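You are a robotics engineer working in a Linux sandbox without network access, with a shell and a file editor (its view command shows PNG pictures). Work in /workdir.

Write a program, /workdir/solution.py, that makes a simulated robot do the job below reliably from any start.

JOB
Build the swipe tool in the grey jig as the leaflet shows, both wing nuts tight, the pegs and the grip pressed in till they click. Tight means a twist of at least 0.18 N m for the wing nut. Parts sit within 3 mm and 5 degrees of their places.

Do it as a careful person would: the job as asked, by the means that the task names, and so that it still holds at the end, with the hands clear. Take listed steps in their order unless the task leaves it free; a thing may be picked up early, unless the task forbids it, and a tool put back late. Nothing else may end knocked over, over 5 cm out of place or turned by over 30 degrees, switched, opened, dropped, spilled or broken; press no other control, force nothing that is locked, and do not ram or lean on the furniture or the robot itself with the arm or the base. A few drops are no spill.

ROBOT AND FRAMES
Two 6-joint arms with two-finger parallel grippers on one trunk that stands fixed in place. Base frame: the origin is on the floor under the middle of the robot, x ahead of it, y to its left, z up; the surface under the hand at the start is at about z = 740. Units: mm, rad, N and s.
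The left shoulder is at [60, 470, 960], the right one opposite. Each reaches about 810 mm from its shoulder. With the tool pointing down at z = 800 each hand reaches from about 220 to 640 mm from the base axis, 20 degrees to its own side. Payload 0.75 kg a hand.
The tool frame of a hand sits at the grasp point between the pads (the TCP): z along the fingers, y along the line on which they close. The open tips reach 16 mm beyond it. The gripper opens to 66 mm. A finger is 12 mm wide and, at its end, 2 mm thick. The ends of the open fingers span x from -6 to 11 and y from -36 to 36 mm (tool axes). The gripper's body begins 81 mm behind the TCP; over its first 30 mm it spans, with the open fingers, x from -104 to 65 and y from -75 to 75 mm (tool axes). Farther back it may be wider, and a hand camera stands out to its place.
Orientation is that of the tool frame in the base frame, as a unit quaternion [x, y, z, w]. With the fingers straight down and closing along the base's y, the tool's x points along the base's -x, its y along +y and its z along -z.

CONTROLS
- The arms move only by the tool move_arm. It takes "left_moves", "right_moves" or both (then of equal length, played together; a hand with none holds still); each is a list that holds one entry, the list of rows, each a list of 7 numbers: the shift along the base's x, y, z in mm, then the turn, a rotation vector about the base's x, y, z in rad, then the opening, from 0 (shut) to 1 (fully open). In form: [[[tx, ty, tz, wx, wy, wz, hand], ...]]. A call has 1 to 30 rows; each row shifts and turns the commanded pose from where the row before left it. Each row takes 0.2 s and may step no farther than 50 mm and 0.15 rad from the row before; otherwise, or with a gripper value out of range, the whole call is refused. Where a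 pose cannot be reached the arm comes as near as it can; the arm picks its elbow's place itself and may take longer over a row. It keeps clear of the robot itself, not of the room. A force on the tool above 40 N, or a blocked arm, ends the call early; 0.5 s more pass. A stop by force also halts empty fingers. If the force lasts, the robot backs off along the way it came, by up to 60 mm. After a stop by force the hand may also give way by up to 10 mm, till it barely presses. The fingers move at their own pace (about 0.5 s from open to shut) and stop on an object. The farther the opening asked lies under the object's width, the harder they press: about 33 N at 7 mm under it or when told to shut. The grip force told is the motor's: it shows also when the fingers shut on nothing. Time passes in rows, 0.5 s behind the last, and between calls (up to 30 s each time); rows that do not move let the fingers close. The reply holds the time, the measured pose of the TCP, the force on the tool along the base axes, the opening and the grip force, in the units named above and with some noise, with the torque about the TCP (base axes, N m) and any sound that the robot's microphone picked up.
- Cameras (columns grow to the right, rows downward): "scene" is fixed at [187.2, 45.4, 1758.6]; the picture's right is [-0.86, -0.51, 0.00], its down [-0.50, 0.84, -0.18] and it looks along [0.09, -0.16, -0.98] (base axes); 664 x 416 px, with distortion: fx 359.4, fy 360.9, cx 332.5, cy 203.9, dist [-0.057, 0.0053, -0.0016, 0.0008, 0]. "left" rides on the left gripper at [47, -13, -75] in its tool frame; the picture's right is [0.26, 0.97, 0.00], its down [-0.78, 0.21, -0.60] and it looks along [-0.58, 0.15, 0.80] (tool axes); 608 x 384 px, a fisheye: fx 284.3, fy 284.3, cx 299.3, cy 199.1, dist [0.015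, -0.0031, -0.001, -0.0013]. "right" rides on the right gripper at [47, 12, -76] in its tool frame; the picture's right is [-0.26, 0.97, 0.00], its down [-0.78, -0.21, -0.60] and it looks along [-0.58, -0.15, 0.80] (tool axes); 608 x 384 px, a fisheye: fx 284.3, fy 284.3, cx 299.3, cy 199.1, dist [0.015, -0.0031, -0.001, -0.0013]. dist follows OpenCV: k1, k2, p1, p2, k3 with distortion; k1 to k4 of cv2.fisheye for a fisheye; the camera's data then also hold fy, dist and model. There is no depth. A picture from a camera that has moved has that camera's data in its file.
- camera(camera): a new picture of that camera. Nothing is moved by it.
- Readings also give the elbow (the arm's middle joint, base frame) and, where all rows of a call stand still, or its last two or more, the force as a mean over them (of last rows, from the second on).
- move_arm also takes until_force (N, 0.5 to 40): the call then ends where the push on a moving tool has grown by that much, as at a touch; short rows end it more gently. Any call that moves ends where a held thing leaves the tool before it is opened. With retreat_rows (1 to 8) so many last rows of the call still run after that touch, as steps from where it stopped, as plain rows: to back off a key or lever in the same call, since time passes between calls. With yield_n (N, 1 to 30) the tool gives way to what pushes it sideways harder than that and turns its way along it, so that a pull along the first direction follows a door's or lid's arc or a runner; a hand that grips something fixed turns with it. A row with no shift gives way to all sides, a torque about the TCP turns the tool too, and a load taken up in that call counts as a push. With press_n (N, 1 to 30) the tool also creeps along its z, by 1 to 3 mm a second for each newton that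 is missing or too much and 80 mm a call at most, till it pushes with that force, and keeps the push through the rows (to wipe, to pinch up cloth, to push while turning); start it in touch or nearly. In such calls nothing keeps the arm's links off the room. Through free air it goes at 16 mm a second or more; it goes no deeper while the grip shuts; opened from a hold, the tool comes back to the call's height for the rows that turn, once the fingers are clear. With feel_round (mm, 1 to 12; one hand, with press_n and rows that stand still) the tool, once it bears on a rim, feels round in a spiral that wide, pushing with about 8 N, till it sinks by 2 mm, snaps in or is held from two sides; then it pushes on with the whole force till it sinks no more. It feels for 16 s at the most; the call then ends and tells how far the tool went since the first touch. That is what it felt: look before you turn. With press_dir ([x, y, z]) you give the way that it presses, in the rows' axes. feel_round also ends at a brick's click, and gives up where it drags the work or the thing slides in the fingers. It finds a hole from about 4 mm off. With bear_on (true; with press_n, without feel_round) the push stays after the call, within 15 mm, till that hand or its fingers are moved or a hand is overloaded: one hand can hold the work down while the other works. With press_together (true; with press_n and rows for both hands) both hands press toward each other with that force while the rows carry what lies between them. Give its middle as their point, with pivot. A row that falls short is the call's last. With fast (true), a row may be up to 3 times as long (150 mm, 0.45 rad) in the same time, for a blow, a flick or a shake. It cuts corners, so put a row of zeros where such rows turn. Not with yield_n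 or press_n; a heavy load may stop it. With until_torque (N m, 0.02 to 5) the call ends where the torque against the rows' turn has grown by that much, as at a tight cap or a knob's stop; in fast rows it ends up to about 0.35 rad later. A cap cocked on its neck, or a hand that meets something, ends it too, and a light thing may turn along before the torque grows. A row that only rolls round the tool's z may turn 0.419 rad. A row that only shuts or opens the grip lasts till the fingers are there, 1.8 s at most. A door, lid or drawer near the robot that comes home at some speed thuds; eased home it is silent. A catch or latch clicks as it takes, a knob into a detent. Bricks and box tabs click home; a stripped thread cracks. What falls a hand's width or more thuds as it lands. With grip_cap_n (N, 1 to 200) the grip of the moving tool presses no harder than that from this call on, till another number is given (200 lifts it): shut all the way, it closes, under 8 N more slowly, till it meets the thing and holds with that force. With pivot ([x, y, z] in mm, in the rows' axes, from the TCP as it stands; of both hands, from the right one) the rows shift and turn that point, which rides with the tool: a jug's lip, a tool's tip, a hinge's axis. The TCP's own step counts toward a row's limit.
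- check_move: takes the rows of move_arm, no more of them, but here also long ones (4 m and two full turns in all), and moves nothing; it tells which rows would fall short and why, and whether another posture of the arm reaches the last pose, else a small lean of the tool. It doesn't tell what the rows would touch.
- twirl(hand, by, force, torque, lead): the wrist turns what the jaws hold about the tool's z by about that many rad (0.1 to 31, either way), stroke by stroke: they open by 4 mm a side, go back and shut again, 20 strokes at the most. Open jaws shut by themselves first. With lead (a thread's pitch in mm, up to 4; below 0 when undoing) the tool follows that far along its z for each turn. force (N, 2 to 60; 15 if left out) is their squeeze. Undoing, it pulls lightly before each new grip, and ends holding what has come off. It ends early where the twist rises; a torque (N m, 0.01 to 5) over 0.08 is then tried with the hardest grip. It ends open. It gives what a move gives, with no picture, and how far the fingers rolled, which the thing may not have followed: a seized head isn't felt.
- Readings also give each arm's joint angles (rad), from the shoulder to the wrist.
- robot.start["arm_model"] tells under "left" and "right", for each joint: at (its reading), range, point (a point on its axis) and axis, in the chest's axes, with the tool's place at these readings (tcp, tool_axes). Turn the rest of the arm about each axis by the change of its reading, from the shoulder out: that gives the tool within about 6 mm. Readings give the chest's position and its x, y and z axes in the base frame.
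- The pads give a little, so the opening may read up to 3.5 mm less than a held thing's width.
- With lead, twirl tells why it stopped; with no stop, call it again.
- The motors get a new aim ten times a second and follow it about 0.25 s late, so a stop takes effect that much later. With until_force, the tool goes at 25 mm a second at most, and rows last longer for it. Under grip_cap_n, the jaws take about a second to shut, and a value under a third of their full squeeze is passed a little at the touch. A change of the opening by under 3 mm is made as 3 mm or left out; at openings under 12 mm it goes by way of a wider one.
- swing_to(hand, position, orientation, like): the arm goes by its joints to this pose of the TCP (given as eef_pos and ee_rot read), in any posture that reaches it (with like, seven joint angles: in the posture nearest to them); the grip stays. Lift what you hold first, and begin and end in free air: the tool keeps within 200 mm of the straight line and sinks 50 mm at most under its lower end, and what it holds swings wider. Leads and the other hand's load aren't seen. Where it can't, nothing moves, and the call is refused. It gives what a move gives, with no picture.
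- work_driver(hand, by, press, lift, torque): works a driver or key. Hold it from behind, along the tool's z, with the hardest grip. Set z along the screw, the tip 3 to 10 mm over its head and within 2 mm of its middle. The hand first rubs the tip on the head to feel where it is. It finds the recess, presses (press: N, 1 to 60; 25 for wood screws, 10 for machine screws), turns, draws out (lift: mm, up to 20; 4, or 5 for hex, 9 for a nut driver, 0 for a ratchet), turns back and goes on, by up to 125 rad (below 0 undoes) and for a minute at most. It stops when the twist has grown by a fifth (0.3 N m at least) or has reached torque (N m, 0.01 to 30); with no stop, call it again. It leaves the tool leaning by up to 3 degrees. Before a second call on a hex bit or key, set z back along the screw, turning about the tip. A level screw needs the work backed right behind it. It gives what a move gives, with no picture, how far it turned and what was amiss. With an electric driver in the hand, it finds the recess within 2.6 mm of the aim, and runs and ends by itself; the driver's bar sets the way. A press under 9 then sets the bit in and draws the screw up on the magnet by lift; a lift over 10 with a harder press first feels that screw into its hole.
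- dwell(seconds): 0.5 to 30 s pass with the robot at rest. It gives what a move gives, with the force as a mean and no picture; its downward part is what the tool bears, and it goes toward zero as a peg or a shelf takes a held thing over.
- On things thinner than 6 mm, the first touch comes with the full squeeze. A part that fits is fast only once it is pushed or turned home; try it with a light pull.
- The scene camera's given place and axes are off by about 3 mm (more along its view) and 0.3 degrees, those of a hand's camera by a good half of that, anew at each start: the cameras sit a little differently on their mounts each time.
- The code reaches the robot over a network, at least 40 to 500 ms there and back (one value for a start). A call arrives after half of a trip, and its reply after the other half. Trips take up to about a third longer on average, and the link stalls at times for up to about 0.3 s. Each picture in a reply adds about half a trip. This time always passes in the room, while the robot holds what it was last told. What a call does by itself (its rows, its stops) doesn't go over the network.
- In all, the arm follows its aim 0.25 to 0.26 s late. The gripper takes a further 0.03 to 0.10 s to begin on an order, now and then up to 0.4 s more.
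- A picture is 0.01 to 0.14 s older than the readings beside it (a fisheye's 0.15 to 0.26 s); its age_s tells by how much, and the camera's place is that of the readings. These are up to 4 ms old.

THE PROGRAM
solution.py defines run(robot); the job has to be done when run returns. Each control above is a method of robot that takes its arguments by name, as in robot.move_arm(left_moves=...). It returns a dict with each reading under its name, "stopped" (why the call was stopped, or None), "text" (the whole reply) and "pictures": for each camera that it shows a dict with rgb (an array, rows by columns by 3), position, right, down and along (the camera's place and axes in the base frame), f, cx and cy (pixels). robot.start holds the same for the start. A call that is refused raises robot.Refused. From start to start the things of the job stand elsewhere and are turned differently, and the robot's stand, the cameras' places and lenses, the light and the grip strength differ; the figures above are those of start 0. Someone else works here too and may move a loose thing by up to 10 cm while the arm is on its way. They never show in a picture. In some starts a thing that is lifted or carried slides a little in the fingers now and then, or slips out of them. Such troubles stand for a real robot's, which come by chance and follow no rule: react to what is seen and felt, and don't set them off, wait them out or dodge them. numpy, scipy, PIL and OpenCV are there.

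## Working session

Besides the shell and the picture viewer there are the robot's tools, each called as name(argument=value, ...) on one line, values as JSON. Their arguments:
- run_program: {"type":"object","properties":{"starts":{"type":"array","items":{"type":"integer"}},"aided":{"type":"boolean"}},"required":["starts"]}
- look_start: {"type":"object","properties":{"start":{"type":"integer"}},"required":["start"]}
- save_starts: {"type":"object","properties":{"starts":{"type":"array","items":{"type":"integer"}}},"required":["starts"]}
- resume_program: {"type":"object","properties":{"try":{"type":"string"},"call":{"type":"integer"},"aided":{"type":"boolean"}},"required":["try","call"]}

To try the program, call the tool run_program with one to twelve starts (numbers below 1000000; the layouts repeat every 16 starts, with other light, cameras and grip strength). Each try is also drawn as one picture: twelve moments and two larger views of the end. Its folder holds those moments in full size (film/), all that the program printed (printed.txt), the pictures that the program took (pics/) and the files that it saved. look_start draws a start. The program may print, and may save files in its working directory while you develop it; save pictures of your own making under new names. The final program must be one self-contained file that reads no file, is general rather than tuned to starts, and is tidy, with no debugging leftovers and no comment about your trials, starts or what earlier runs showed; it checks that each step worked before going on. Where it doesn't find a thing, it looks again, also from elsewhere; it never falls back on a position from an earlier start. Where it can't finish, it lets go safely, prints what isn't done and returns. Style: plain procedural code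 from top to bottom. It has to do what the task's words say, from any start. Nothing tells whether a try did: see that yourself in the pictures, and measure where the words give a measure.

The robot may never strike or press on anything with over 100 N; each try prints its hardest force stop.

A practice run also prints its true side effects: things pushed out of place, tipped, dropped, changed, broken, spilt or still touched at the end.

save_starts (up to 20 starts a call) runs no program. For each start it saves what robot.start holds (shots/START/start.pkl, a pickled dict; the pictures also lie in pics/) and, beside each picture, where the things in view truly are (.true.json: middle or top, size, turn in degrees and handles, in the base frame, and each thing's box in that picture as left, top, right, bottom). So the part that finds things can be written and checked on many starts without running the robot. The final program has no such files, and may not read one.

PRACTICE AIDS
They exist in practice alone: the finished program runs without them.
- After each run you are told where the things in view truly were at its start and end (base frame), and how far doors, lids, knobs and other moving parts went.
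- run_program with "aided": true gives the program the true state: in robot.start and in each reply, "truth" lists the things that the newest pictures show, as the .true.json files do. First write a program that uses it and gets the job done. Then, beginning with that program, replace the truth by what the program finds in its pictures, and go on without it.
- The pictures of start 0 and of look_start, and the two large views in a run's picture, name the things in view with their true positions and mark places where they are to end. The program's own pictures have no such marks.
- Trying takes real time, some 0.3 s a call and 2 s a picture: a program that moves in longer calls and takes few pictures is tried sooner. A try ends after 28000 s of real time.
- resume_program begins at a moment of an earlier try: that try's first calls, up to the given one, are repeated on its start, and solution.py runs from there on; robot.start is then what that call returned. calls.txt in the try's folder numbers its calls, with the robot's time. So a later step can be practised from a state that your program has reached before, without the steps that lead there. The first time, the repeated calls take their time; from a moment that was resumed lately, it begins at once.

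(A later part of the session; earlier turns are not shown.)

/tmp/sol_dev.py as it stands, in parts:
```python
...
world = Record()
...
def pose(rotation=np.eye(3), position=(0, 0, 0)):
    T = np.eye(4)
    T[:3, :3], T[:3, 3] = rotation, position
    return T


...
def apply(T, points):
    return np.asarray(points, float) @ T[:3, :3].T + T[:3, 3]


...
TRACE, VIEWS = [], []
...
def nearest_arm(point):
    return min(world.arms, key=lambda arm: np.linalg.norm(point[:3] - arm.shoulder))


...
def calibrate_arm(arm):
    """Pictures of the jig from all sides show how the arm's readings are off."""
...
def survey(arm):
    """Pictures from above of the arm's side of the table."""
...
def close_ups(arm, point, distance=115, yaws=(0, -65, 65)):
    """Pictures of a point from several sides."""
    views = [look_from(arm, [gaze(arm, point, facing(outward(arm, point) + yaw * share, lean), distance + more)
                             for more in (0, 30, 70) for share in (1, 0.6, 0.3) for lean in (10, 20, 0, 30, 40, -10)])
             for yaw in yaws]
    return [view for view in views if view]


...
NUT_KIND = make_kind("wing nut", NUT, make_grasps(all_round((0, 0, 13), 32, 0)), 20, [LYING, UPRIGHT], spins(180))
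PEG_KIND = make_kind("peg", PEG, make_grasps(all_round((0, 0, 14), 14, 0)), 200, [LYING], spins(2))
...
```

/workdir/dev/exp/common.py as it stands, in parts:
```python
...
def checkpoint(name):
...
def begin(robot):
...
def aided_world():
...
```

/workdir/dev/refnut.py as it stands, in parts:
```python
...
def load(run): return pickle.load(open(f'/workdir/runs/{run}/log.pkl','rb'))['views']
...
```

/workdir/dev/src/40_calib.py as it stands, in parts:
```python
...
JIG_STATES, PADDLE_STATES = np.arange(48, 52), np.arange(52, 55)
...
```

```bash
cd /workdir/dev; cat exp/e16.py; echo -----; cat exp/e19.py; echo ----; cat exp/e14.py exp/e15.py; echo ----; cat show.py; cat simplan.py; cat refnut.py
```

```text
def place_bar(left):
    name, z, x, w, force = 'bar', 5, 0, 22, 25
    part = part_named(name); world.tag = name
    set_fingers(left, 66)
    refine(part, watch(left, part.pose[:3, 3], (30, -60, 100), (15, 15, 0), 150))
    opts = [(h, l) for h in (90, -90) for l in range(-45, 56, 5)]
    thick = part.shape.boxes[0][0][2]
    grasps = np.array([reaching((x, 0, thick), h, l, 4.5 + thick) for h, l in opts])
    goals = [paddle_pose() @ shift(0, 0, z + 8) @ spin(Z, a) for a in (0, 180)]
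    s, a, b, k, arm, goal = choose([left], part, grasps, np.array([abs(l - 10) * .05 for h, l in opts]), goals, min(66, w + 16), w + 6)
    goal = inv(paddle_pose()) @ goal
    pick(arm, part, grasps[k], min(66, w + 16), force)
    see_in_hand(arm, (1, 1.5, 1.5, .03, .03, .02)); sp = (.5, .7, .7, .02, .02, .01)
    at = lambda h: paddle_pose() @ raised(goal, h - z - 8) @ inv(part.in_hand)
    travel(arm, at(55)); see_in_hand(arm, sp)
    land(arm, at(28), part.in_hand[:3, 3], 1); see_in_hand(arm, sp)
    for n, off in enumerate([(0, 0), (0, 0), (.7, 0), (-.7, 0), (0, .7), (0, -.7)]):
        c = world.robot.calls
        e = land(arm, shift(*off, 0) @ at(27), part.in_hand[:3, 3], 0.45)
        print('  over', world.robot.calls - c, round(e, 2), rel(part), 'bias', arm.bias * [1, 1, 1, 1e3, 1e3, 1e3])
        d = sink(arm, 4); print('  down', round(d, 1), rel(part), F(arm))
        d = sink(arm, 4); print('  down', round(d, 1), rel(part), F(arm)); see_in_hand(arm, sp)
        if rel(part)[2] < 21.5: break
    sink(arm, rel(part)[2] - z - 8); print('  low', rel(part), F(arm))
    release(arm, min(66, w + 8)); move(arm, raised(tool(arm), 50)); tell(name, 'paddle')
    part.pose = paddle_pose() @ raised(goal, -8)
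    park(left)
@guarded
def run(robot):
    left, right = begin(robot)
    left.landings = right.landings = 0
    place_bar(left)
    checkpoint('strips')
    arm = right; world.tag = 'nut'
    part = part_named('nut', 0)
    refine(part, watch(arm, apply(part.pose, (0, 0, 9)), (0, -70, 70), (15, 25, 25), 115), (1.5, 1.5, 1.5, .03, .03, .03))
    opts = [(h, l, s) for h in (0, 180) for l in range(-60, 61, 5) for s in (-1.5, 0, 1.5)]
    grasps = np.array([grasp_at((0, 0, 13), h, l, 3.5, s) for h, l, s in opts])
    goals = [paddle_pose() @ shift(0, -STUD, 22) @ spin(Z, a) for a in range(0, 180, 10)]
    s, a, b, k, arm, goal = choose([arm], part, grasps, np.array([abs(s) * .2 + (l < 0) * 3 for h, l, s in opts]), goals, 44, 38)
    print('nut', opts[k], s, a, b); goal = inv(paddle_pose()) @ goal
    pick(arm, part, grasps[k], 44, 20)
    see_in_hand(arm, (1, 1, 1, .04, .06, .04)); sp = (.5, .5, .5, .02, .04, .02)
    at = lambda h: paddle_pose() @ raised(goal, h - 22) @ inv(part.in_hand)
    travel(arm, at(55)); see_in_hand(arm, sp)
    land(arm, at(28), part.in_hand[:3, 3], 1); see_in_hand(arm, sp); tell('nut')
    world.goal = goal
    checkpoint('nut_over')
    e = land(arm, at(27), part.in_hand[:3, 3], 0.4); print('  over', round(e, 2), rel(part))
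    for n in range(3):
        d = sink(arm, 4); print('  down', round(d, 1), rel(part), F(arm)); see_in_hand(arm, sp); tell('nut')
    checkpoint('nut_down')
    release(arm, 42); look(arm); tell('nut')
    move(arm, raised(tool(arm), 40)); look(arm); tell('nut')
    checkpoint('released')
-----
def torque(arm): return np.array(world.reply[arm.name + '_torque'])
def plan_stroke(arm, nut, leans, most):
    orbit = np.array([nut.pose @ spin(Z, -a) for a in range(0, most + 1, 5)]); options = []
    for heading in (0, 180, *range(70, 111, 10), *range(250, 291, 10)):
        for lean in leans:
            grasp = grasp_at((0, 0, 12.3), heading, lean, 3.5) if heading % 180 == 0 else grasp_at((0, 0, 6.5), heading, lean, 3 + (45 - lean) / 25)
            a = angles_for(arm, orbit @ grasp)
            ok = (slack(a) > 0.03) & np.r_[True, abs(np.diff(a, axis=0)).max(1) < 0.3]
            n = np.r_[ok, False].argmin()
            options.append((5 * (n - 1) - .1 * lean - .5 * abs(wrap(heading, 90)) - 5 * (heading % 180 != 0), 5 * (n - 1), heading, lean, grasp))
    return max(options, key=lambda o: o[0])[1:]
@guarded
def run(robot):
    left, right = begin(robot); t0 = time.time()
    arm = right; world.tag = 'orbit'
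    part = part_named('nut', 0); part.pose = paddle_pose() @ shift(0, -STUD, 18) @ spin(Z, 140); total = 0
    for stroke in range(24):
        late = total > 1500
        span, heading, lean, grasp = plan_stroke(arm, part, (25,) if late else (0,), 90 if late else 300)
        set_fingers(arm, 44 if heading % 180 == 0 else 28)
        travel(arm, raised(part.pose @ grasp, 25))
        v = look(arm); f = fit([v], NUT, part.pose, np.diag([.4, .4, .5, .003, .003, .15]) ** 2); VIEWS[-1]['fits'] = [(part.name, f.pose)]
        d = gap(inv(part.pose) @ f.pose, np.eye(4)) * [1, 1, 1, 57, 57, 57]; r = inv(paddle_pose()) @ f.pose
        part.pose = paddle_pose() @ shift(0, -STUD, r[2, 3]) @ spin(Z, bearing(r[:, 0]))
        print(stroke, 'total', round(total), 'heading', heading, lean, 'span', round(span), 'fit', f.count, round(f.share, 2), d, 'z', round(r[2, 3], 2), v.log, 'paddle', world.state[PADDLE_STATES] * [1, 1, 57])
        T = part.pose @ grasp
        land(arm, raised(T, 12), PAD, 1.0); sink(arm, 12, 12)
        w = set_fingers(arm, 0, 200, 5); T0 = tool(arm); axis = shift(*part.pose[:3, 3])
        print('    width', w, gap(T0, T)[:3], 'torque', torque(arm), F(arm))
        if total > 1900: checkpoint(f'grip{stroke}')
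        n = 6 if total > 1900 else 1
        for k in range(n):
            path = [angles_for(arm, raised(axis @ spin(Z, -b) @ inv(axis) @ T0, -1)) for b in np.linspace(k * span / n, (k + 1) * span / n, 1 + int(np.ceil(span / n / 7)))[1:]]
            res = drive(arm, np.array(path), learn=False); t = nut_truth() or {}
            turned = (k + 1) * span / n; turned -= np.degrees(gap(tool(arm), axis @ spin(Z, -turned) @ inv(axis) @ T0)[5])
            print('    turned', round(turned, 1), 'of', round((k + 1) * span / n), 'nut', t.get('yaw'), t.get('foot_top_z'), t.get('tilt'), 'off', gap(tool(arm), axis @ spin(Z, -turned) @ inv(axis) @ T0)[:3], 'torque', torque(arm), F(arm), arm.width, said(res))
            if abs(torque(arm)[2]) > 1.3: break
        part.pose = part.pose @ spin(Z, -turned) @ shift(0, 0, -turned / 360); total += turned
        set_fingers(arm, 44 if heading % 180 == 0 else 28); move(arm, raised(tool(arm), 25), 13)
        if k < n - 1 or total > 2900: break
    print(nut_truth(), time.time() - t0); tell('paddle', 'bar')
----
def said(r):
    return [l for l in r.text.split('\n') if not any(l.startswith(k) for k in ('time_s','left_','right_','chest','right j','left j'))]
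@guarded
def run(robot):
    left, right = begin(robot)
    arm = right; part = arm.held; world.tag='turn'
    at = lambda h, a: paddle_pose() @ raised(world.goal, h - 22) @ spin(Z, a) @ inv(part.in_hand)
    print([(a, round(float(slack(angles_for(arm, at(22, a)))), 2)) for a in range(-180, 181, 15)])
    move(arm, at(34, 0), 5)
    a0 = max(a for a in range(0, 120, 10) if all(slack(angles_for(arm, at(30, b))) > 0.05 for b in range(0, a + 1, 10)))
    a1 = min(a for a in range(0, -200, -10) if all(slack(angles_for(arm, at(22, b))) > 0.05 for b in range(0, a - 1, -10)))
    print(a0, a1)
    drive(arm, np.array([angles_for(arm, at(34, a)) for a in range(0, a0 + 1, 5)])); see_in_hand(arm, (.3, .3, .3, .02, .04, .02))
    e = land(arm, at(27.5, a0), part.in_hand[:3, 3], 0.5); print('  over', round(e, 2), rel(part))
    d = sink(arm, 8); print('  down', round(d, 1), rel(part), F(arm)); tell('nut')
    for a in range(a0 - 20, a1 - 1, -20):
        r = drive(arm, np.array([angles_for(arm, at(21, b)) for b in range(a + 16, a - 1, -4)]), learn=False)
        print(a, rel(part), F(arm), world.reply['right_torque'], r.stopped, said(r)); see_in_hand(arm, (.3, .3, .3, .02, .04, .02)); tell('nut')
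    checkpoint('turned')
    release(arm, 42); look(arm); tell('nut')
    move(arm, raised(tool(arm), 40)); look(arm); tell('nut')
    checkpoint('released')
@guarded
def run(robot):
    left, right = begin(robot)
    arm = left
    for R in (facing(-90, 45), facing(-55, 5)):
        T = paddle_pose() @ pose(R, (0, 0, 70))
        travel(arm, T)
        print('play', arm.play * 1e3, 'droop', arm.droop * 1e3, true_angles(arm))
        for name, h, least, prof in (('old', 7, BACK_OFF, (1, .5, 0)), ('big', 12, np.array([6, 20, 16, 16, 14, 16]) * 1e-3, (1, .5, 0)),
                                     ('big1', 12, np.array([6, 20, 16, 16, 14, 16]) * 1e-3, (1, 1, 0)), ('big2', 16, np.array([10, 28, 22, 26, 20, 28]) * 1e-3, (1, 1, .45, 0)),
                                     ('big3', 12, np.array([6, 20, 16, 16, 14, 16]) * 1e-3, (1, 1, .5, .2, 0))):
            back = angles_for(arm, raised(T, h)) - angles_for(arm, T)
            back = np.where(back < 0, -1, 1) * np.maximum(abs(back), least)
            P, Q = [], []
            for k in range(12):
                drive(arm, angles_for(arm, T) + np.outer(prof, back), learn=False)
                P.append(gap(tool(arm) @ shift(*PAD), T @ shift(*PAD)))
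                if k % 2:
                    before = tool(arm) @ shift(*PAD)
                    send(arm, [raised(arm.command, -5)] * 2)
                    Q.append(gap(tool(arm) @ shift(*PAD), before))
            P, Q = np.array(P) * [1, 1, 1, 1e3, 1e3, 1e3], np.array(Q)
            print(name, 'mean', P.mean(0), 'std', P.std(0), 'sink', Q.mean(0)[:3], Q.std(0)[:3], 'back', gap(tool_at(arm, angles_for(arm, T) + back), T)[:3])
----
import sys,glob
exec(open('/workdir/dev/lib.py').read())
L=pickle.load(open(sorted(glob.glob('/workdir/runs/'+sys.argv[1]+'*'),key=len)[0]+'/log.pkl','rb'))
V=L['views']
if len(sys.argv)==2:
    print(' '.join(f"{k}:{v['name'][0]}/{v['tag']}" for k,v in enumerate(V)));sys.exit()
ks=eval('np.r_['+sys.argv[2]+']'); s=float(sys.argv[3]) if len(sys.argv)>3 else 1; half=int(sys.argv[4]) if len(sys.argv)>4 else 0
world.parts=[];ims=[]
for k in ks:
    v=load_view(V[k]); v.covers=finger_covers(v); fits=V[k].get('fits',[])
    im=overlay(v,[(SHAPES()[n],T) for n,T in fits],s)
    if half:
        p=apply(v.paddle,eval(sys.argv[5])) if len(sys.argv)>5 else apply(fits[0][1],(0,0,6)) if fits else apply(v.paddle,(0,0,15))
        im=crop(im,v,p,s,half)
    cv2.putText(im,f"{k} {v.name[0]} {v.tag}",(4,16),0,.55,(0,255,255),1,cv2.LINE_AA); ims.append(im)
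cv2.imwrite('/tmp/m.png',tile(ims,max(1,min(len(ims),1850//ims[0].shape[1]))))
exec(open('/workdir/dev/lib.py').read())
exec(open('/workdir/dev/exp/common.py').read())
KINDS={'swipe sheet': SHEET_KIND, 'rubber strip': RUBBER_KIND, 'clamp bar': BAR_KIND, 'wing nut': NUT_KIND, 'guide peg': PEG_KIND, 'teal grip': GRIP_KIND}
def setup(n):
    s=pickle.load(open(f'/workdir/shots/{n}/start.pkl','rb')); start_calibration()
    world.arms=[make_arm(a,i,s) for i,a in enumerate(('left','right'))]; world.jig_found=True; world.parts=[]; world.furniture=[]
    seen={}
    for c in ('scene','left','right'):
        for t in json.load(open(f'/workdir/shots/{n}/pics/000_{c}.true.json'))['things']: seen[(t['name'],tuple(t['centre']))]=t
    things=list(seen.values()); c=[t for t in things if t['name']=='swipe paddle'][0]['centre']
    world.state[JIG_STATES]=c[0]+67.5,c[1],760,0
    if not any(t['name']=='leaflet' for t in things): things.append(dict(name='leaflet',centre=[c[0]+310,c[1]+80,873],yaw=-90))
    for t in things:
        flat=pose(turn(Z,t.get('yaw',0)+90),(*t['centre'][:2],740))
        if t['name'] in KINDS:
            T=truth_pose(t,np.eye(4))
            if t['name']=='teal grip' and t['tilt']: T=T@shift(0,0,4)@spin(X,t['tilt'])@shift(0,0,-4)
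            world.parts.append(Record(name=t['name'],kind=KINDS[t['name']],shape=SHAPES()[t['name']],pose=plain(KINDS[t['name']],T),holder=None))
        if t['name']=='leaflet': world.furniture.append((LEAFLET_,flat@shift(-96,0,0)@spin(Y,36)))
        if t['name']=='strip rest': world.furniture.append((REST_,flat))
        if t['name']=='parts block': world.furniture.append((BLOCK_,flat))
def jobs():
    P=paddle_pose(); spins=lambda T,step: np.array([T@spin(Z,a) for a in range(0,360,step)])
    yield part_named('sheet'),np.array([P@shift(0,0,8)@spin(Y,-a) for a in (0,3,6)]),P
    yield part_named('rubber'),spins(P@shift(0,0,10),180),P@shift(0,0,2)
    yield part_named('bar'),spins(P@shift(0,0,13),180),P@shift(0,0,5)
    for k,s in enumerate((-1,1)): yield part_named('nut',k),spins(P@shift(0,s*STUD,19),10),P@shift(0,s*STUD,11)
    for k,s in enumerate((-1,1)): yield part_named('peg',k),spins(P@shift(0,s*PEG_HOLE,2),10),P@shift(0,s*PEG_HOLE,0)
    yield part_named('grip'),spins(P@shift(-90,0,2),180),P@shift(-90,0,0)
if __name__=='__main__':
  for n in eval(sys.argv[1]):
    setup(n); print('layout',n)
    for part,goals,seat in jobs():
        out=[]; p0=apply(part.pose,part.kind.middle)[:2].round().astype(int); t0=time.time()
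        for k in range(4):
            try: m=plan(part,goals)
            except Failed as e: out.append('FAIL'); break
            lean=lambda T: round(angle((T@m.grasp)[:3,2],-Z))
            out.append(f"{m.arm.name[0]}{'~' if m.loose else ''} c{m.cost:.1f} {lean(part.pose)}>{lean(m.place)}"+(f" off{apply(m.grasp,PAD)[1]:.0f}" if 'nut' not in part.name and 'peg' not in part.name else '')+('' if m.final else f" @{apply(inv(jig_pose()),apply(m.place,part.kind.middle)).round().astype(int).tolist()}"))
            part.pose=plain(part.kind,m.place)
            if m.final: break
        part.pose=seat; len(out)==1 and 'FAIL' not in out and m.cost<3 or print('  ',part.kind.name[:8].ljust(8),p0,' | '.join(out),f'({time.time()-t0:.0f}s)')
exec(open('/workdir/dev/lib.py').read())
world.parts=[]
def load(run): return pickle.load(open(f'/workdir/runs/{run}/log.pkl','rb'))['views']
groups=[]
for run in ('013_start0','016_start0','014_start0'):
    V=load(run); last=None
    for k,d in enumerate(V):
        if d.get('fits') and d['fits'][0][0]=='wing nut':
            v=load_view(d); v.covers=finger_covers(v); T=d['fits'][0][1]
            if last is not None and np.allclose(T,last): groups[-1][0].append(v)
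            else: groups.append([[v],T])
            last=T
groups=[g for k,g in enumerate(groups) if len(g[0])>1 or k%2==1]
V=load('016_start0')+load('017_start0')[:2]
vs=[load_view(d) for d in V[-4:]]
for v in vs: v.covers=finger_covers(v)
groups.append([vs[:2],vs[0].paddle@shift(0,-36,18)@spin(Z,140)]); groups.append([vs[2:],vs[2].paddle@shift(0,-36,18)@spin(Z,140)])
def shape(p):
    boss = np.vstack([circle((0, 0, 0), p['rb']), circle((0, 0, p['hb']), p['rt'])])
    profile = ((5.5, p['z0']), (p['y1'], p['z1']), (16, p['z2']), (p['y3'], 18), (p['y4'], 18), (5.5, p['z5']))
    solids = [boss] + [np.array([(x, y * s, z) for y, z in profile for x in (-p['t'], p['t'])]) for s in (-1, 1)]
    return make_shape(solids, np.vstack([hull_edges(points, 1.0, crease=70) for points in solids]+[hole((0,0,p['hb']),p['bore'],(1,0,0))]))
def cost(p,update=False):
    S=shape(p); c=n=0
    for g in groups:
        f=fit(g[0],S,g[1],np.diag([.7,.7,.7,.04,.04,.04])**2)
        if update: g[1]=f.pose
        for v in g[0]:
            E=visible_edges(v,S,f.pose); uv,nn,_=edge_geometry(v,f.pose,E); o,s=find_edges(v,E[:,17:],uv,nn,1.0)
            c+=np.where(s>3,1-np.exp(-o**2/1.2),.8).sum(); n+=len(o)
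    return c/n
p=dict(rb=7,hb=8,rt=6.25,z0=2,y1=13,z1=5.5,z2=12.5,y3=15,y4=10.3,z5=7,t=1.4,bore=3)
for g in groups: g[1]=g[1]@shift(0,0,.8)
best=cost(p,True); print(len(groups),best)
for step in (.6,.4,.25,.15):
    best=cost(p,True)
    for k in p:
        for s in (-step,step):
            q=dict(p); q[k]+=s; c=cost(q)
            if c<best: best,p=c,q; break
    print(round(best,3),{k:round(v,2) for k,v in p.items()})
S=shape(p); ims=[]
for g in groups:
    for v in g[0][:3]: ims.append(crop(overlay(v,[(S,g[1])],4),v,apply(g[1],(0,0,10)),4,230))
cv2.imwrite('/tmp/m.png',tile(ims[-12:],4))
```

```bash
cd /workdir/dev; cat > /tmp/t.py <<'E'
import json,collections
names=collections.Counter()
for n in range(16):
    seen={}
    for c in ('scene','left','right'):
        for t in json.load(open(f'/workdir/shots/{n}/pics/000_{c}.true.json'))['things']: seen[(t['name'],tuple(t['centre']))]=t
    T=list(seen.values()); c=[t for t in T if t['name']=='swipe paddle'][0]['centre']
    for t in T: names[t['name']]+=1
    f=lambda nm:' '.join(f"({t['centre'][0]-c[0]-67.5:.0f},{t['centre'][1]-c[1]:.0f},{t['centre'][2]-740:.0f} t{t.get('tilt')})" for t in T if nm in t['name'])
    print(n,'N',f('nut'),'P',f('peg'),'G',f('grip'),'B',f('block'))
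print(names)
print([t for t in T if t['name'] in('teal grip','strip rest','leaflet')])
E
python3 /tmp/t.py; cat exp/e21.py | tail -32
```

```text
0 N (-118,-217,21 t90) (-168,-232,7 t90) P (-138,-122,11 t111) (-16,-122,11 t110) G (-102,-335,11 t0) B (-56,-215,10 t0)
1 N (92,-201,7 t90) (-162,-140,21 t90) P (-26,-247,7 t90) (-52,-341,7 t90) G (78,-279,11 t0) B (-128,-208,10 t0)
2 N (-198,-206,7 t90) (-170,-291,7 t90) P (-128,-343,7 t90) (92,-216,7 t90) G (22,-149,10 t34) B (-8,-227,10 t0)
3 N (-174,-211,7 t90) (-70,-348,7 t90) P (102,-180,7 t90) (-200,-268,7 t90) G (-202,-50,11 t0) B (-56,-215,10 t0)
4 N (50,-303,7 t90) (-196,-109,7 t90) P (72,-191,7 t90) (82,-233,7 t90) G (-206,-287,11 t0) B (-56,-215,10 t0)
5 N (58,-255,7 t90) (-44,-130,7 t90) P (72,71,7 t90) (76,-291,7 t90) G (92,-103,11 t0) B (-56,-215,10 t0)
6 N (-174,135,7 t90) (40,-158,7 t90) P (-202,-167,7 t90) (70,-226,7 t90) G (-224,-73,11 t0) B (-62,-213,10 t0)
7 N (-58,-310,7 t90) (-154,-283,11 t57) P (-198,-194,7 t90) (76,-64,7 t90) G (172,-254,11 t0) B (-72,-208,10 t0)
8 N (-198,-63,7 t90) (56,-197,7 t90) P (30,-319,7 t90) (-188,-260,7 t90) G (60,64,10 t34) B (-56,-223,10 t0)
9 N (-20,-132,6 t118) (-100,-343,7 t90) P (-138,-276,7 t90) (-194,-193,7 t90) G (152,-233,11 t0) B (-58,-203,10 t0)
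10 N (-56,-300,7 t90) (-122,-144,9 t79) P (-22,-122,7 t90) (60,-86,7 t90) G (-214,-176,11 t0) B (-56,-215,10 t0)
11 N (88,-75,7 t90) (-210,-92,7 t90) P (32,-317,7 t90) (-140,-340,7 t90) G (-100,-324,13 t5) B (-56,-215,10 t0)
12 N (44,-105,8 t78) (-28,-149,20 t118) P (6,-313,7 t90) (80,-265,7 t90) G (-174,-320,14 t5) B (-82,-208,10 t0)
13 N (-190,-110,7 t90) (-154,-254,10 t93) P (-162,-193,7 t90) (-206,-227,7 t90) G (-56,-344,11 t0) B (-56,-215,10 t0)
14 N (60,-181,7 t90) (-168,-300,7 t90) P (-196,-141,7 t90) (54,46,7 t90) G (-106,-372,11 t0) B (-56,-215,10 t0)
15 N (10,-287,21 t90) (94,-73,7 t90) P (76,-262,7 t90) (64,-189,7 t90) G (-198,-232,14 t7) B (-80,-234,10 t0)
Counter({'wing nut': 32, 'guide peg': 32, 'swipe sheet': 16, 'rubber strip': 16, 'clamp bar': 16, 'teal grip': 16, 'parts block': 16, 'swipe paddle': 16, 'strip rest': 16, 'leaflet': 6, 'teal t-shirt': 1})
[{'name': 'teal grip', 'centre': [298.0, -257.0, 754.0], 'size': [26.0, 96.0, 22.0], 'yaw': 49.0, 'tilt': 7, 'foot_top_z': [738.0, 770.0], 'box': [145, 34, 194, 122]}, {'name': 'strip rest', 'centre': [407.0, 224.0, 750.0], 'size': [164.0, 120.0, 20.0], 'yaw': -91.0, 'tilt': 0, 'foot_top_z': [740.0, 760.0], 'box': [483, 16, 611, 153]}, {'name': 'leaflet', 'centre': [721.0, 36.0, 873.0], 'size': [420.0, 193.0, 265.0], 'yaw': -90.0, 'tilt': 0, 'foot_top_z': [740.0, 1005.0], 'box': [305, 218, 565, 454]}]
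        R = facing(outward(arm, P), lean); T = pose(R, P + (top + 5) * Z - R @ (FINGERTIP - (5 * (lean > 0), 0, 0) * np.array(-1)))
        if reach(arm, T) > .1: break
    travel(arm, raised(T, 20)); land(arm, T, FINGERTIP, .7); look(arm)
    for n in range(12):
        r = send(arm, [raised(arm.command, -3)] * 2); print('  press', lean, apply(inv(paddle_pose()) @ tool(arm), FINGERTIP), F(arm), said(r), near_truth(name, P))
        if F(arm)[2] > 32 or r.stopped: break
    look(arm); back_out(arm)
@guarded
def run(robot):
    left, right = begin(robot)
    for p in world.parts: p.kind = KINDS[p.name]; p.pose = plain(p.kind, p.pose)
    part_named('nut', 0).pose = paddle_pose() @ shift(0, -STUD, 18) @ spin(Z, 140)
    world.tag = 'peg'; part = part_named('peg', 0); P = apply(paddle_pose(), (0, -PEG_HOLE, 0))
    m = bring(part, paddle_pose() @ shift(0, -PEG_HOLE, 2) @ spins(10)); arm, at = hover(m, part)
    checkpoint('peg_over')
    e = land(arm, at(10), apply(part.in_hand, (0, 0, -8)), 0.4); print('  over', round(e, 2), rel(part), near_truth(part.name, P))
    for n in range(6):
        r = sink(arm, 2.5); see_in_hand(arm, .5); print('  down', rel(part), F(arm), said(r), near_truth(part.name, P))
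        if F(arm)[2] > 22: break
    checkpoint('peg_down')
    let_go(arm); look(arm); back_out(arm); look(arm); print(near_truth(part.name, P))
    press(arm, P, part.name, 30); part.pose = paddle_pose() @ shift(0, -PEG_HOLE, 0); checkpoint('peg_in')
    world.tag = 'grip'; part = part_named('grip'); P = apply(paddle_pose(), (-90, 0, 0))
    m = bring(part, paddle_pose() @ shift(-90, 0, 2) @ spins(180)); arm, at = hover(m, part)
    checkpoint('grip_over')
    e = land(arm, at(10), part.in_hand[:3, 3], 0.4); print('  over', round(e, 2), rel(part), near_truth(part.name, P))
    for n in range(6):
        r = sink(arm, 2.5); see_in_hand(arm, .5); print('  down', rel(part), F(arm), said(r), near_truth(part.name, P))
        if F(arm)[2] > 22: break
    checkpoint('grip_down')
    let_go(arm); look(arm); back_out(arm); look(arm); print(near_truth(part.name, P))
    press(arm, P, part.name, 21)
```

```bash
cd /workdir/dev; cat >> src/40_calib.py <<'E'


def pin_jig():
    """From here on the jig's place is taken as exact, and the arms are judged against it."""
    P = world.covariance
    world.covariance = P - P[:, JIG_STATES] @ np.linalg.solve(P[np.ix_(JIG_STATES, JIG_STATES)], P[JIG_STATES])
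E
cat > exp/e23.py <<'E'
@guarded
def run(robot):
    left, right = begin(robot)
    world.tag = 'cal'
    for arm in (left, right): calibrate_arm(arm)
    pin_jig(); world.tag = 'survey'
    for arm in (right, left): survey(arm)
    aided_world()
    for part in sorted(world.parts, key=lambda p: -p.pose[1, 3]):
        world.tag = part.name; P = apply(part.pose, part.kind.middle)
        views = close_ups(nearest_arm(P), P + np.random.normal(size=3) * (2, 2, 1), 115 if part.kind in (NUT_KIND, PEG_KIND) else 150)
        for v in views: VIEWS[v.index]['fits'] = [(part.name, part.pose)]
    checkpoint('cal')
E
python3 build.py e23
```

```text
1323 lines
```

run_program(starts=[16,17,18,20,21,22,23,24,25,26,27,28], aided=true)

```text
start 16: the program ran to its end; ended at 282 s after 138 calls; force stops 0; side effects: none; picture: runs/026_start16/film.png
truly, at the start (base frame, mm): swipe sheet middle [378.0, 221.0, 761.0], turned 2.0 degrees; rubber strip middle [380.0, 161.0, 761.0], turned 2.0 degrees; clamp bar middle [383.0, 108.0, 763.0], turned 2.0 degrees; wing nut middle [328.0, -292.0, 761.0], turned -179.0 degrees; wing nut middle [277.0, -307.0, 747.0], turned -32.0 degrees; guide peg middle [307.0, -197.0, 751.0], turned -95.0 degrees; guide peg middle [429.0, -197.0, 751.0], turned -105.0 degrees; teal grip middle [343.0, -410.0, 751.0], turned 0.0 degrees; parts block middle [390.0, -290.0, 750.0], turned -90.0 degrees; swipe paddle middle [378.0, -75.0, 768.0], turned -90.0 degrees; strip rest middle [380.0, 171.0, 750.0], turned -88.0 degrees; leaflet middle [719.0, -195.0, 873.0], turned -90.0 degrees
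truly, at the end (base frame, mm): swipe sheet middle [378.0, 221.0, 761.0], turned 2.0 degrees; rubber strip middle [380.0, 161.0, 761.0], turned 2.0 degrees; clamp bar middle [383.0, 108.0, 763.0], turned 2.0 degrees; wing nut middle [328.0, -292.0, 761.0], turned -179.0 degrees; wing nut middle [277.0, -307.0, 747.0], turned -32.0 degrees; guide peg middle [307.0, -197.0, 751.0], turned -95.0 degrees; guide peg middle [429.0, -197.0, 751.0], turned -105.0 degrees; teal grip middle [343.0, -410.0, 751.0], turned 0.0 degrees; parts block middle [390.0, -290.0, 750.0], turned -90.0 degrees; teal t-shirt middle [403.0, -720.0, 770.0], its own corners (two of the hem, then the upper outer ends) [[326.0, -699.0, 742.0], [392.0, -749.0, 745.0], [391.0, -806.0, 741.0], [348.0, -631.0, 741.0]], the middle of its top edge [502.0, -745.0, 749.0], 17% lying open; swipe paddle middle [378.0, -75.0, 768.0], turned -90.0 degrees; strip rest middle [380.0, 171.0, 750.0], turned -88.0 degrees; leaflet middle [719.0, -195.0, 873.0], turned -90.0 degrees
== checkpoint cal call 138 t=281.9

start 17: the program ran to its end; ended at 280 s after 138 calls; force stops 0; side effects: none; picture: runs/026_start17/film.png
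truly, at the start (base frame, mm): swipe sheet middle [385.0, 344.0, 761.0], turned 4.0 degrees; rubber strip middle [390.0, 284.0, 761.0], turned 4.0 degrees; clamp bar middle [393.0, 231.0, 763.0], turned 4.0 degrees; wing nut middle [588.0, -126.0, 747.0], turned 88.0 degrees; wing nut middle [334.0, -65.0, 761.0], turned -140.0 degrees; guide peg middle [470.0, -172.0, 747.0], turned -7.0 degrees; guide peg middle [444.0, -266.0, 747.0], turned 3.0 degrees; teal grip middle [574.0, -203.0, 751.0], turned 112.0 degrees; parts block middle [368.0, -133.0, 750.0], turned -106.0 degrees; swipe paddle middle [427.0, 75.0, 768.0], turned -90.0 degrees; strip rest middle [389.0, 294.0, 750.0], turned -86.0 degrees; leaflet middle [696.0, 192.0, 873.0], turned -91.0 degrees
truly, at the end (base frame, mm): swipe sheet middle [385.0, 344.0, 761.0], turned 4.0 degrees; rubber strip middle [390.0, 284.0, 761.0], turned 4.0 degrees; clamp bar middle [393.0, 231.0, 763.0], turned 4.0 degrees; wing nut middle [588.0, -126.0, 747.0], turned 88.0 degrees; wing nut middle [334.0, -65.0, 761.0], turned -140.0 degrees; guide peg middle [470.0, -172.0, 747.0], turned -7.0 degrees; guide peg middle [444.0, -266.0, 747.0], turned 3.0 degrees; teal grip middle [574.0, -203.0, 751.0], turned 112.0 degrees; parts block middle [368.0, -133.0, 750.0], turned -106.0 degrees; strip rest middle [389.0, 294.0, 750.0], turned -86.0 degrees; teal t-shirt middle [454.0, -570.0, 770.0], its own corners (two of the hem, then the upper outer ends) [[376.0, -549.0, 742.0], [442.0, -599.0, 745.0], [441.0, -656.0, 741.0], [398.0, -481.0, 741.0]], the middle of its top edge [552.0, -595.0, 749.0], 17% lying open; swipe paddle middle [427.0, 75.0, 768.0], turned -90.0 degrees
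== checkpoint cal call 138 t=279.4

start 18: the program ran to its end; ended at 269 s after 134 calls; force stops 0; side effects: none; picture: runs/026_start18/film.png
truly, at the start (base frame, mm): swipe sheet middle [478.0, 206.0, 761.0], turned -4.0 degrees; rubber strip middle [474.0, 146.0, 761.0], turned -4.0 degrees; clamp bar middle [471.0, 93.0, 763.0], turned -4.0 degrees; wing nut middle [397.0, -281.0, 747.0], turned 126.0 degrees; wing nut middle [427.0, -366.0, 747.0], turned -127.0 degrees; guide peg middle [468.0, -418.0, 747.0], turned 151.0 degrees; guide peg middle [688.0, -291.0, 747.0], turned 89.0 degrees; teal grip middle [618.0, -224.0, 750.0], turned -87.0 degrees; strip rest middle [475.0, 156.0, 750.0], turned -94.0 degrees; swipe paddle middle [528.0, -75.0, 768.0], turned -90.0 degrees; parts block middle [588.0, -302.0, 750.0], turned -87.0 degrees
truly, at the end (base frame, mm): swipe sheet middle [478.0, 206.0, 761.0], turned -4.0 degrees; rubber strip middle [474.0, 146.0, 761.0], turned -4.0 degrees; clamp bar middle [471.0, 93.0, 763.0], turned -4.0 degrees; wing nut middle [397.0, -281.0, 747.0], turned 126.0 degrees; wing nut middle [427.0, -366.0, 747.0], turned -127.0 degrees; guide peg middle [468.0, -418.0, 747.0], turned 151.0 degrees; guide peg middle [688.0, -291.0, 747.0], turned 89.0 degrees; teal grip middle [618.0, -224.0, 750.0], turned -87.0 degrees; parts block middle [588.0, -302.0, 750.0], turned -87.0 degrees; teal t-shirt middle [554.0, -720.0, 770.0], its own corners (two of the hem, then the upper outer ends) [[476.0, -699.0, 742.0], [543.0, -749.0, 745.0], [541.0, -806.0, 741.0], [499.0, -631.0, 741.0]], the middle of its top edge [652.0, -745.0, 749.0], 17% lying open; swipe paddle middle [528.0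, -75.0, 768.0], turned -90.0 degrees; strip rest middle [475.0, 156.0, 750.0], turned -94.0 degrees
== checkpoint cal call 134 t=269.1

start 20: the program ran to its end; ended at 316 s after 139 calls; force stops 0; side effects: none; picture: runs/026_start20/film.png
truly, at the start (base frame, mm): swipe sheet middle [473.0, 213.0, 761.0], turned -11.0 degrees; rubber strip middle [461.0, 154.0, 761.0], turned -11.0 degrees; clamp bar middle [451.0, 102.0, 763.0], turned -11.0 degrees; wing nut middle [596.0, -378.0, 747.0], turned 159.0 degrees; wing nut middle [349.0, -184.0, 747.0], turned 88.0 degrees; guide peg middle [617.0, -266.0, 747.0], turned -73.0 degrees; guide peg middle [627.0, -308.0, 747.0], turned -156.0 degrees; teal grip middle [339.0, -362.0, 751.0], turned 162.0 degrees; strip rest middle [463.0, 164.0, 750.0], turned -101.0 degrees; swipe paddle middle [478.0, -75.0, 768.0], turned -90.0 degrees; parts block middle [490.0, -290.0, 750.0], turned -90.0 degrees
truly, at the end (base frame, mm): swipe sheet middle [473.0, 213.0, 761.0], turned -11.0 degrees; rubber strip middle [461.0, 154.0, 761.0], turned -11.0 degrees; clamp bar middle [451.0, 102.0, 763.0], turned -11.0 degrees; wing nut middle [596.0, -378.0, 747.0], turned 159.0 degrees; wing nut middle [349.0, -184.0, 747.0], turned 88.0 degrees; guide peg middle [617.0, -266.0, 747.0], turned -73.0 degrees; guide peg middle [627.0, -308.0, 747.0], turned -156.0 degrees; teal grip middle [339.0, -362.0, 751.0], turned 162.0 degrees; parts block middle [490.0, -290.0, 750.0], turned -90.0 degrees; leaflet middle [757.0, -165.0, 873.0], turned -90.0 degrees; swipe paddle middle [478.0, -75.0, 768.0], turned -90.0 degrees; teal t-shirt middle [503.0, -720.0, 770.0], its own corners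 (two of the hem, then the upper outer ends) [[426.0, -699.0, 742.0], [492.0, -749.0, 745.0], [491.0, -806.0, 741.0], [448.0, -631.0, 741.0]], the middle of its top edge [602.0, -745.0, 749.0], 17% lying open; strip rest middle [463.0, 164.0, 750.0], turned -101.0 degrees
== checkpoint cal call 139 t=315.6

start 21: the program ran to its end; ended at 298 s after 137 calls; force stops 0; side effects: none; picture: runs/026_start21/film.png
truly, at the start (base frame, mm): swipe sheet middle [473.0, 172.0, 761.0], turned 2.0 degrees; rubber strip middle [476.0, 112.0, 761.0], turned 2.0 degrees; clamp bar middle [478.0, 59.0, 763.0], turned 2.0 degrees; wing nut middle [554.0, -380.0, 747.0], turned -149.0 degrees; wing nut middle [452.0, -255.0, 747.0], turned -117.0 degrees; guide peg middle [567.0, -54.0, 747.0], turned 54.0 degrees; guide peg middle [572.0, -416.0, 747.0], turned 33.0 degrees; teal grip middle [587.0, -227.0, 751.0], turned 93.0 degrees; swipe paddle middle [428.0, -125.0, 768.0], turned -90.0 degrees; parts block middle [440.0, -340.0, 750.0], turned -90.0 degrees; strip rest middle [475.0, 122.0, 750.0], turned -88.0 degrees
truly, at the end (base frame, mm): swipe sheet middle [473.0, 172.0, 761.0], turned 2.0 degrees; rubber strip middle [476.0, 112.0, 761.0], turned 2.0 degrees; clamp bar middle [478.0, 59.0, 763.0], turned 2.0 degrees; wing nut middle [554.0, -380.0, 747.0], turned -149.0 degrees; wing nut middle [452.0, -255.0, 747.0], turned -117.0 degrees; guide peg middle [567.0, -54.0, 747.0], turned 54.0 degrees; guide peg middle [572.0, -416.0, 747.0], turned 33.0 degrees; teal grip middle [587.0, -227.0, 751.0], turned 93.0 degrees; parts block middle [440.0, -340.0, 750.0], turned -90.0 degrees; swipe paddle middle [428.0, -125.0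, 768.0], turned -90.0 degrees; leaflet middle [752.0, -113.0, 873.0], turned -90.0 degrees; teal t-shirt middle [454.0, -770.0, 770.0], its own corners (two of the hem, then the upper outer ends) [[376.0, -749.0, 742.0], [443.0, -799.0, 745.0], [441.0, -856.0, 741.0], [399.0, -681.0, 741.0]], the middle of its top edge [552.0, -795.0, 749.0], 17% lying open; strip rest middle [475.0, 122.0, 750.0], turned -88.0 degrees
== checkpoint cal call 137 t=297.1

start 22: the program ran to its end; ended at 298 s after 135 calls; force stops 0; side effects: none; picture: runs/026_start22/film.png
truly, at the start (base frame, mm): swipe sheet middle [484.0, 358.0, 761.0], turned 7.0 degrees; rubber strip middle [491.0, 298.0, 761.0], turned 7.0 degrees; clamp bar middle [497.0, 245.0, 763.0], turned 7.0 degrees; wing nut middle [321.0, 210.0, 747.0], turned -87.0 degrees; wing nut middle [535.0, -83.0, 747.0], turned 131.0 degrees; guide peg middle [293.0, -92.0, 747.0], turned 81.0 degrees; guide peg middle [564.0, -151.0, 747.0], turned 79.0 degrees; teal grip middle [271.0, 2.0, 751.0], turned -176.0 degrees; parts block middle [433.0, -138.0, 750.0], turned -88.0 degrees; swipe paddle middle [428.0, 75.0, 768.0], turned -90.0 degrees; strip rest middle [490.0, 308.0, 750.0], turned -83.0 degrees; leaflet middle [729.0, -6.0, 873.0], turned -85.0 degrees
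truly, at the end (base frame, mm): swipe sheet middle [484.0, 358.0, 761.0], turned 7.0 degrees; rubber strip middle [491.0, 298.0, 761.0], turned 7.0 degrees; clamp bar middle [497.0, 245.0, 763.0], turned 7.0 degrees; wing nut middle [321.0, 210.0, 747.0], turned -87.0 degrees; wing nut middle [535.0, -83.0, 747.0], turned 131.0 degrees; guide peg middle [293.0, -92.0, 747.0], turned 81.0 degrees; guide peg middle [564.0, -151.0, 747.0], turned 79.0 degrees; teal grip middle [271.0, 2.0, 751.0], turned -176.0 degrees; parts block middle [433.0, -138.0, 750.0], turned -88.0 degrees; leaflet middle [729.0, -6.0, 873.0], turned -85.0 degrees; swipe paddle middle [428.0, 75.0, 768.0], turned -90.0 degrees; strip rest middle [490.0, 308.0, 750.0], turned -83.0 degrees; teal t-shirt middle [453.0, -570.0, 770.0], its own corners (two of the hem, then the upper outer ends) [[376.0, -549.0, 742.0], [442.0, -599.0, 745.0], [441.0, -656.0, 741.0], [398.0, -481.0, 741.0]], the middle of its top edge [552.0, -595.0, 749.0], 17% lying open
== checkpoint cal call 135 t=297.7

start 23: the program ran to its end; ended at 290 s after 140 calls; force stops 0; side effects: none; picture: runs/026_start23/film.png
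truly, at the start (base frame, mm): swipe sheet middle [487.0, 236.0, 761.0], turned 0.0 degrees; rubber strip middle [488.0, 176.0, 761.0], turned 0.0 degrees; clamp bar middle [488.0, 123.0, 763.0], turned 0.0 degrees; wing nut middle [437.0, -335.0, 747.0], turned -116.0 degrees; wing nut middle [342.0, -308.0, 751.0], turned 114.0 degrees; guide peg middle [297.0, -219.0, 747.0], turned -65.0 degrees; guide peg middle [572.0, -89.0, 747.0], turned 180.0 degrees; teal grip middle [668.0, -280.0, 751.0], turned -145.0 degrees; parts block middle [423.0, -233.0, 750.0], turned -85.0 degrees; strip rest middle [487.0, 186.0, 750.0], turned -90.0 degrees; swipe paddle middle [428.0, -25.0, 768.0], turned -90.0 degrees
truly, at the end (base frame, mm): swipe sheet middle [487.0, 236.0, 761.0], turned 0.0 degrees; rubber strip middle [488.0, 176.0, 761.0], turned 0.0 degrees; clamp bar middle [488.0, 123.0, 763.0], turned 0.0 degrees; wing nut middle [437.0, -335.0, 747.0], turned -116.0 degrees; wing nut middle [342.0, -308.0, 751.0], turned 114.0 degrees; guide peg middle [297.0, -219.0, 747.0], turned -65.0 degrees; guide peg middle [572.0, -89.0, 747.0], turned 180.0 degrees; teal grip middle [668.0, -280.0, 751.0], turned -145.0 degrees; parts block middle [423.0, -233.0, 750.0], turned -85.0 degrees; swipe paddle middle [428.0, -25.0, 768.0], turned -90.0 degrees; teal t-shirt middle [453.0, -670.0, 770.0], its own corners (two of the hem, then the upper outer ends) [[376.0, -649.0, 742.0], [442.0, -699.0, 745.0], [441.0, -756.0, 741.0], [398.0, -581.0, 741.0]], the middle of its top edge [552.0, -695.0, 749.0], 17% lying open; strip rest middle [487.0, 186.0, 750.0], turned -90.0 degrees
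== checkpoint cal call 140 t=289.5

start 24: the program ran to its end; ended at 323 s after 136 calls; force stops 0; side effects: none; picture: runs/026_start24/film.png
truly, at the start (base frame, mm): swipe sheet middle [332.0, 191.0, 761.0], turned 4.0 degrees; rubber strip middle [336.0, 132.0, 761.0], turned 4.0 degrees; clamp bar middle [340.0, 79.0, 763.0], turned 4.0 degrees; wing nut middle [297.0, -138.0, 747.0], turned -91.0 degrees; wing nut middle [551.0, -272.0, 747.0], turned 131.0 degrees; guide peg middle [526.0, -395.0, 747.0], turned 161.0 degrees; guide peg middle [308.0, -335.0, 747.0], turned 29.0 degrees; teal grip middle [555.0, -11.0, 750.0], turned 10.0 degrees; parts block middle [438.0, -298.0, 750.0], turned -94.0 degrees; swipe paddle middle [428.0, -75.0, 768.0], turned -90.0 degrees; strip rest middle [335.0, 142.0, 750.0], turned -86.0 degrees
truly, at the end (base frame, mm): swipe sheet middle [332.0, 191.0, 761.0], turned 4.0 degrees; rubber strip middle [336.0, 132.0, 761.0], turned 4.0 degrees; clamp bar middle [340.0, 79.0, 763.0], turned 4.0 degrees; wing nut middle [297.0, -138.0, 747.0], turned -91.0 degrees; wing nut middle [551.0, -272.0, 747.0], turned 131.0 degrees; guide peg middle [526.0, -395.0, 747.0], turned 161.0 degrees; guide peg middle [308.0, -335.0, 747.0], turned 29.0 degrees; teal grip middle [555.0, -11.0, 750.0], turned 10.0 degrees; parts block middle [438.0, -298.0, 750.0], turned -94.0 degrees; swipe paddle middle [428.0, -75.0, 768.0], turned -90.0 degrees; teal t-shirt middle [453.0, -720.0, 770.0], its own corners (two of the hem, then the upper outer ends) [[376.0, -699.0, 742.0], [442.0, -749.0, 745.0], [441.0, -806.0, 741.0], [398.0, -631.0, 741.0]], the middle of its top edge [552.0, -745.0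, 749.0], 17% lying open; strip rest middle [335.0, 142.0, 750.0], turned -86.0 degrees
== checkpoint cal call 136 t=322.4

start 25: the program ran to its end; ended at 361 s after 140 calls; force stops 0; side effects: none; picture: runs/026_start25/film.png
truly, at the start (base frame, mm): swipe sheet middle [388.0, 251.0, 761.0], turned 3.0 degrees; rubber strip middle [391.0, 191.0, 761.0], turned 3.0 degrees; clamp bar middle [393.0, 138.0, 763.0], turned 3.0 degrees; wing nut middle [475.0, -157.0, 746.0], turned -177.0 degrees; wing nut middle [395.0, -368.0, 747.0], turned 82.0 degrees; guide peg middle [358.0, -301.0, 747.0], turned -68.0 degrees; guide peg middle [302.0, -218.0, 747.0], turned -67.0 degrees; teal grip middle [647.0, -258.0, 751.0], turned 5.0 degrees; parts block middle [437.0, -228.0, 750.0], turned -94.0 degrees; strip rest middle [390.0, 201.0, 750.0], turned -87.0 degrees; swipe paddle middle [428.0, -25.0, 768.0], turned -90.0 degrees; leaflet middle [655.0, 94.0, 873.0], turned -85.0 degrees
truly, at the end (base frame, mm): swipe sheet middle [388.0, 251.0, 761.0], turned 3.0 degrees; rubber strip middle [391.0, 191.0, 761.0], turned 3.0 degrees; clamp bar middle [393.0, 138.0, 763.0], turned 3.0 degrees; wing nut middle [475.0, -157.0, 746.0], turned -177.0 degrees; wing nut middle [395.0, -368.0, 747.0], turned 82.0 degrees; guide peg middle [358.0, -301.0, 747.0], turned -68.0 degrees; guide peg middle [302.0, -218.0, 747.0], turned -67.0 degrees; teal grip middle [647.0, -258.0, 751.0], turned 5.0 degrees; parts block middle [437.0, -228.0, 750.0], turned -94.0 degrees; teal t-shirt middle [453.0, -670.0, 770.0], its own corners (two of the hem, then the upper outer ends) [[376.0, -649.0, 742.0], [442.0, -699.0, 745.0], [441.0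, -756.0, 741.0], [398.0, -581.0, 741.0]], the middle of its top edge [552.0, -695.0, 749.0], 17% lying open; swipe paddle middle [428.0, -25.0, 768.0], turned -90.0 degrees; strip rest middle [390.0, 201.0, 750.0], turned -87.0 degrees
== checkpoint cal call 140 t=359.8

start 26: the program ran to its end; ended at 298 s after 135 calls; force stops 0; side effects: none; picture: runs/026_start26/film.png
truly, at the start (base frame, mm): swipe sheet middle [449.0, 307.0, 761.0], turned 13.0 degrees; rubber strip middle [463.0, 248.0, 761.0], turned 13.0 degrees; clamp bar middle [475.0, 197.0, 763.0], turned 13.0 degrees; wing nut middle [489.0, -274.0, 747.0], turned -20.0 degrees; wing nut middle [424.0, -119.0, 749.0], turned 114.0 degrees; guide peg middle [523.0, -96.0, 747.0], turned -99.0 degrees; guide peg middle [605.0, -61.0, 747.0], turned -159.0 degrees; teal grip middle [332.0, -151.0, 751.0], turned -118.0 degrees; strip rest middle [460.0, 258.0, 750.0], turned -77.0 degrees; parts block middle [490.0, -190.0, 750.0], turned -90.0 degrees; swipe paddle middle [477.0, 25.0, 768.0], turned -90.0 degrees
truly, at the end (base frame, mm): swipe sheet middle [449.0, 307.0, 761.0], turned 13.0 degrees; rubber strip middle [463.0, 248.0, 761.0], turned 13.0 degrees; clamp bar middle [475.0, 197.0, 763.0], turned 13.0 degrees; wing nut middle [489.0, -274.0, 747.0], turned -20.0 degrees; wing nut middle [424.0, -119.0, 749.0], turned 114.0 degrees; guide peg middle [523.0, -96.0, 747.0], turned -99.0 degrees; guide peg middle [605.0, -61.0, 747.0], turned -159.0 degrees; teal grip middle [332.0, -151.0, 751.0], turned -118.0 degrees; parts block middle [490.0, -190.0, 750.0], turned -90.0 degrees; swipe paddle middle [477.0, 25.0, 768.0], turned -90.0 degrees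; strip rest middle [460.0, 258.0, 750.0], turned -77.0 degrees; teal t-shirt middle [504.0, -620.0, 770.0], its own corners (two of the hem, then the upper outer ends) [[426.0, -599.0, 742.0], [492.0, -649.0, 745.0], [491.0, -706.0, 741.0], [448.0, -531.0, 741.0]], the middle of its top edge [602.0, -645.0, 749.0], 17% lying open; leaflet middle [786.0, 22.0, 873.0], turned -96.0 degrees
== checkpoint cal call 135 t=297.2

start 27: the program ran to its end; ended at 286 s after 136 calls; force stops 0; side effects: none; picture: runs/026_start27/film.png
truly, at the start (base frame, mm): swipe sheet middle [450.0, 316.0, 761.0], turned 14.0 degrees; rubber strip middle [465.0, 258.0, 761.0], turned 14.0 degrees; clamp bar middle [477.0, 207.0, 763.0], turned 14.0 degrees; wing nut middle [633.0, -50.0, 747.0], turned 141.0 degrees; wing nut middle [335.0, -67.0, 747.0], turned 7.0 degrees; guide peg middle [577.0, -292.0, 747.0], turned 63.0 degrees; guide peg middle [406.0, -315.0, 747.0], turned 101.0 degrees; teal grip middle [445.0, -299.0, 753.0], turned -2.0 degrees; strip rest middle [462.0, 268.0, 750.0], turned -76.0 degrees; parts block middle [490.0, -190.0, 750.0], turned -90.0 degrees; swipe paddle middle [477.0, 25.0, 768.0], turned -90.0 degrees
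truly, at the end (base frame, mm): swipe sheet middle [450.0, 316.0, 761.0], turned 14.0 degrees; rubber strip middle [465.0, 258.0, 761.0], turned 14.0 degrees; clamp bar middle [477.0, 207.0, 763.0], turned 14.0 degrees; wing nut middle [633.0, -50.0, 747.0], turned 141.0 degrees; wing nut middle [335.0, -67.0, 747.0], turned 7.0 degrees; guide peg middle [577.0, -292.0, 747.0], turned 63.0 degrees; guide peg middle [406.0, -315.0, 747.0], turned 101.0 degrees; teal grip middle [445.0, -299.0, 753.0], turned -2.0 degrees; parts block middle [490.0, -190.0, 750.0], turned -90.0 degrees; teal t-shirt middle [504.0, -620.0, 770.0], its own corners (two of the hem, then the upper outer ends) [[426.0, -599.0, 742.0], [492.0, -649.0, 745.0], [491.0, -706.0, 741.0], [448.0, -531.0, 741.0]], the middle of its top edge [602.0, -645.0, 749.0], 17% lying open; strip rest middle [462.0, 268.0, 750.0], turned -76.0 degrees; swipe paddle middle [477.0, 25.0, 768.0], turned -90.0 degrees
== checkpoint cal call 136 t=285.3

start 28: the program ran to its end; ended at 294 s after 136 calls; force stops 0; side effects: none; picture: runs/026_start28/film.png
truly, at the start (base frame, mm): swipe sheet middle [469.0, 300.0, 761.0], turned 10.0 degrees; rubber strip middle [479.0, 241.0, 761.0], turned 10.0 degrees; clamp bar middle [488.0, 188.0, 763.0], turned 10.0 degrees; wing nut middle [590.0, -80.0, 748.0], turned -33.0 degrees; wing nut middle [517.0, -124.0, 760.0], turned -25.0 degrees; guide peg middle [551.0, -288.0, 747.0], turned -84.0 degrees; guide peg middle [625.0, -240.0, 747.0], turned -168.0 degrees; teal grip middle [372.0, -295.0, 754.0], turned -17.0 degrees; teal t-shirt middle [503.0, -620.0, 770.0], its own corners (two of the hem, then the upper outer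 ends) [[426.0, -599.0, 742.0], [492.0, -649.0, 745.0], [491.0, -706.0, 741.0], [448.0, -531.0, 741.0]], the middle of its top edge [602.0, -645.0, 749.0], 17% lying open; strip rest middle [477.0, 251.0, 750.0], turned -80.0 degrees; folded teal t-shirt middle [465.0, -1023.0, 771.0], turned -89.0 degrees; folded teal t-shirt middle [473.0, -1018.0, 750.0], turned -91.0 degrees; swipe paddle middle [478.0, 25.0, 768.0], turned -90.0 degrees
truly, at the end (base frame, mm): swipe sheet middle [469.0, 300.0, 761.0], turned 10.0 degrees; rubber strip middle [479.0, 241.0, 761.0], turned 10.0 degrees; clamp bar middle [488.0, 188.0, 763.0], turned 10.0 degrees; wing nut middle [590.0, -80.0, 748.0], turned -33.0 degrees; wing nut middle [517.0, -124.0, 760.0], turned -25.0 degrees; guide peg middle [551.0, -288.0, 747.0], turned -84.0 degrees; guide peg middle [625.0, -240.0, 747.0], turned -168.0 degrees; teal grip middle [372.0, -295.0, 754.0], turned -17.0 degrees; parts block middle [464.0, -183.0, 750.0], turned -84.0 degrees; teal t-shirt middle [503.0, -620.0, 770.0], its own corners (two of the hem, then the upper outer ends) [[426.0, -599.0, 742.0], [492.0, -649.0, 745.0], [491.0, -706.0, 741.0], [448.0, -531.0, 741.0]], the middle of its top edge [602.0, -645.0, 749.0], 17% lying open; strip rest middle [477.0, 251.0, 750.0], turned -80.0 degrees; swipe paddle middle [478.0, 25.0, 768.0], turned -90.0 degrees
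== checkpoint cal call 136 t=293.8
```

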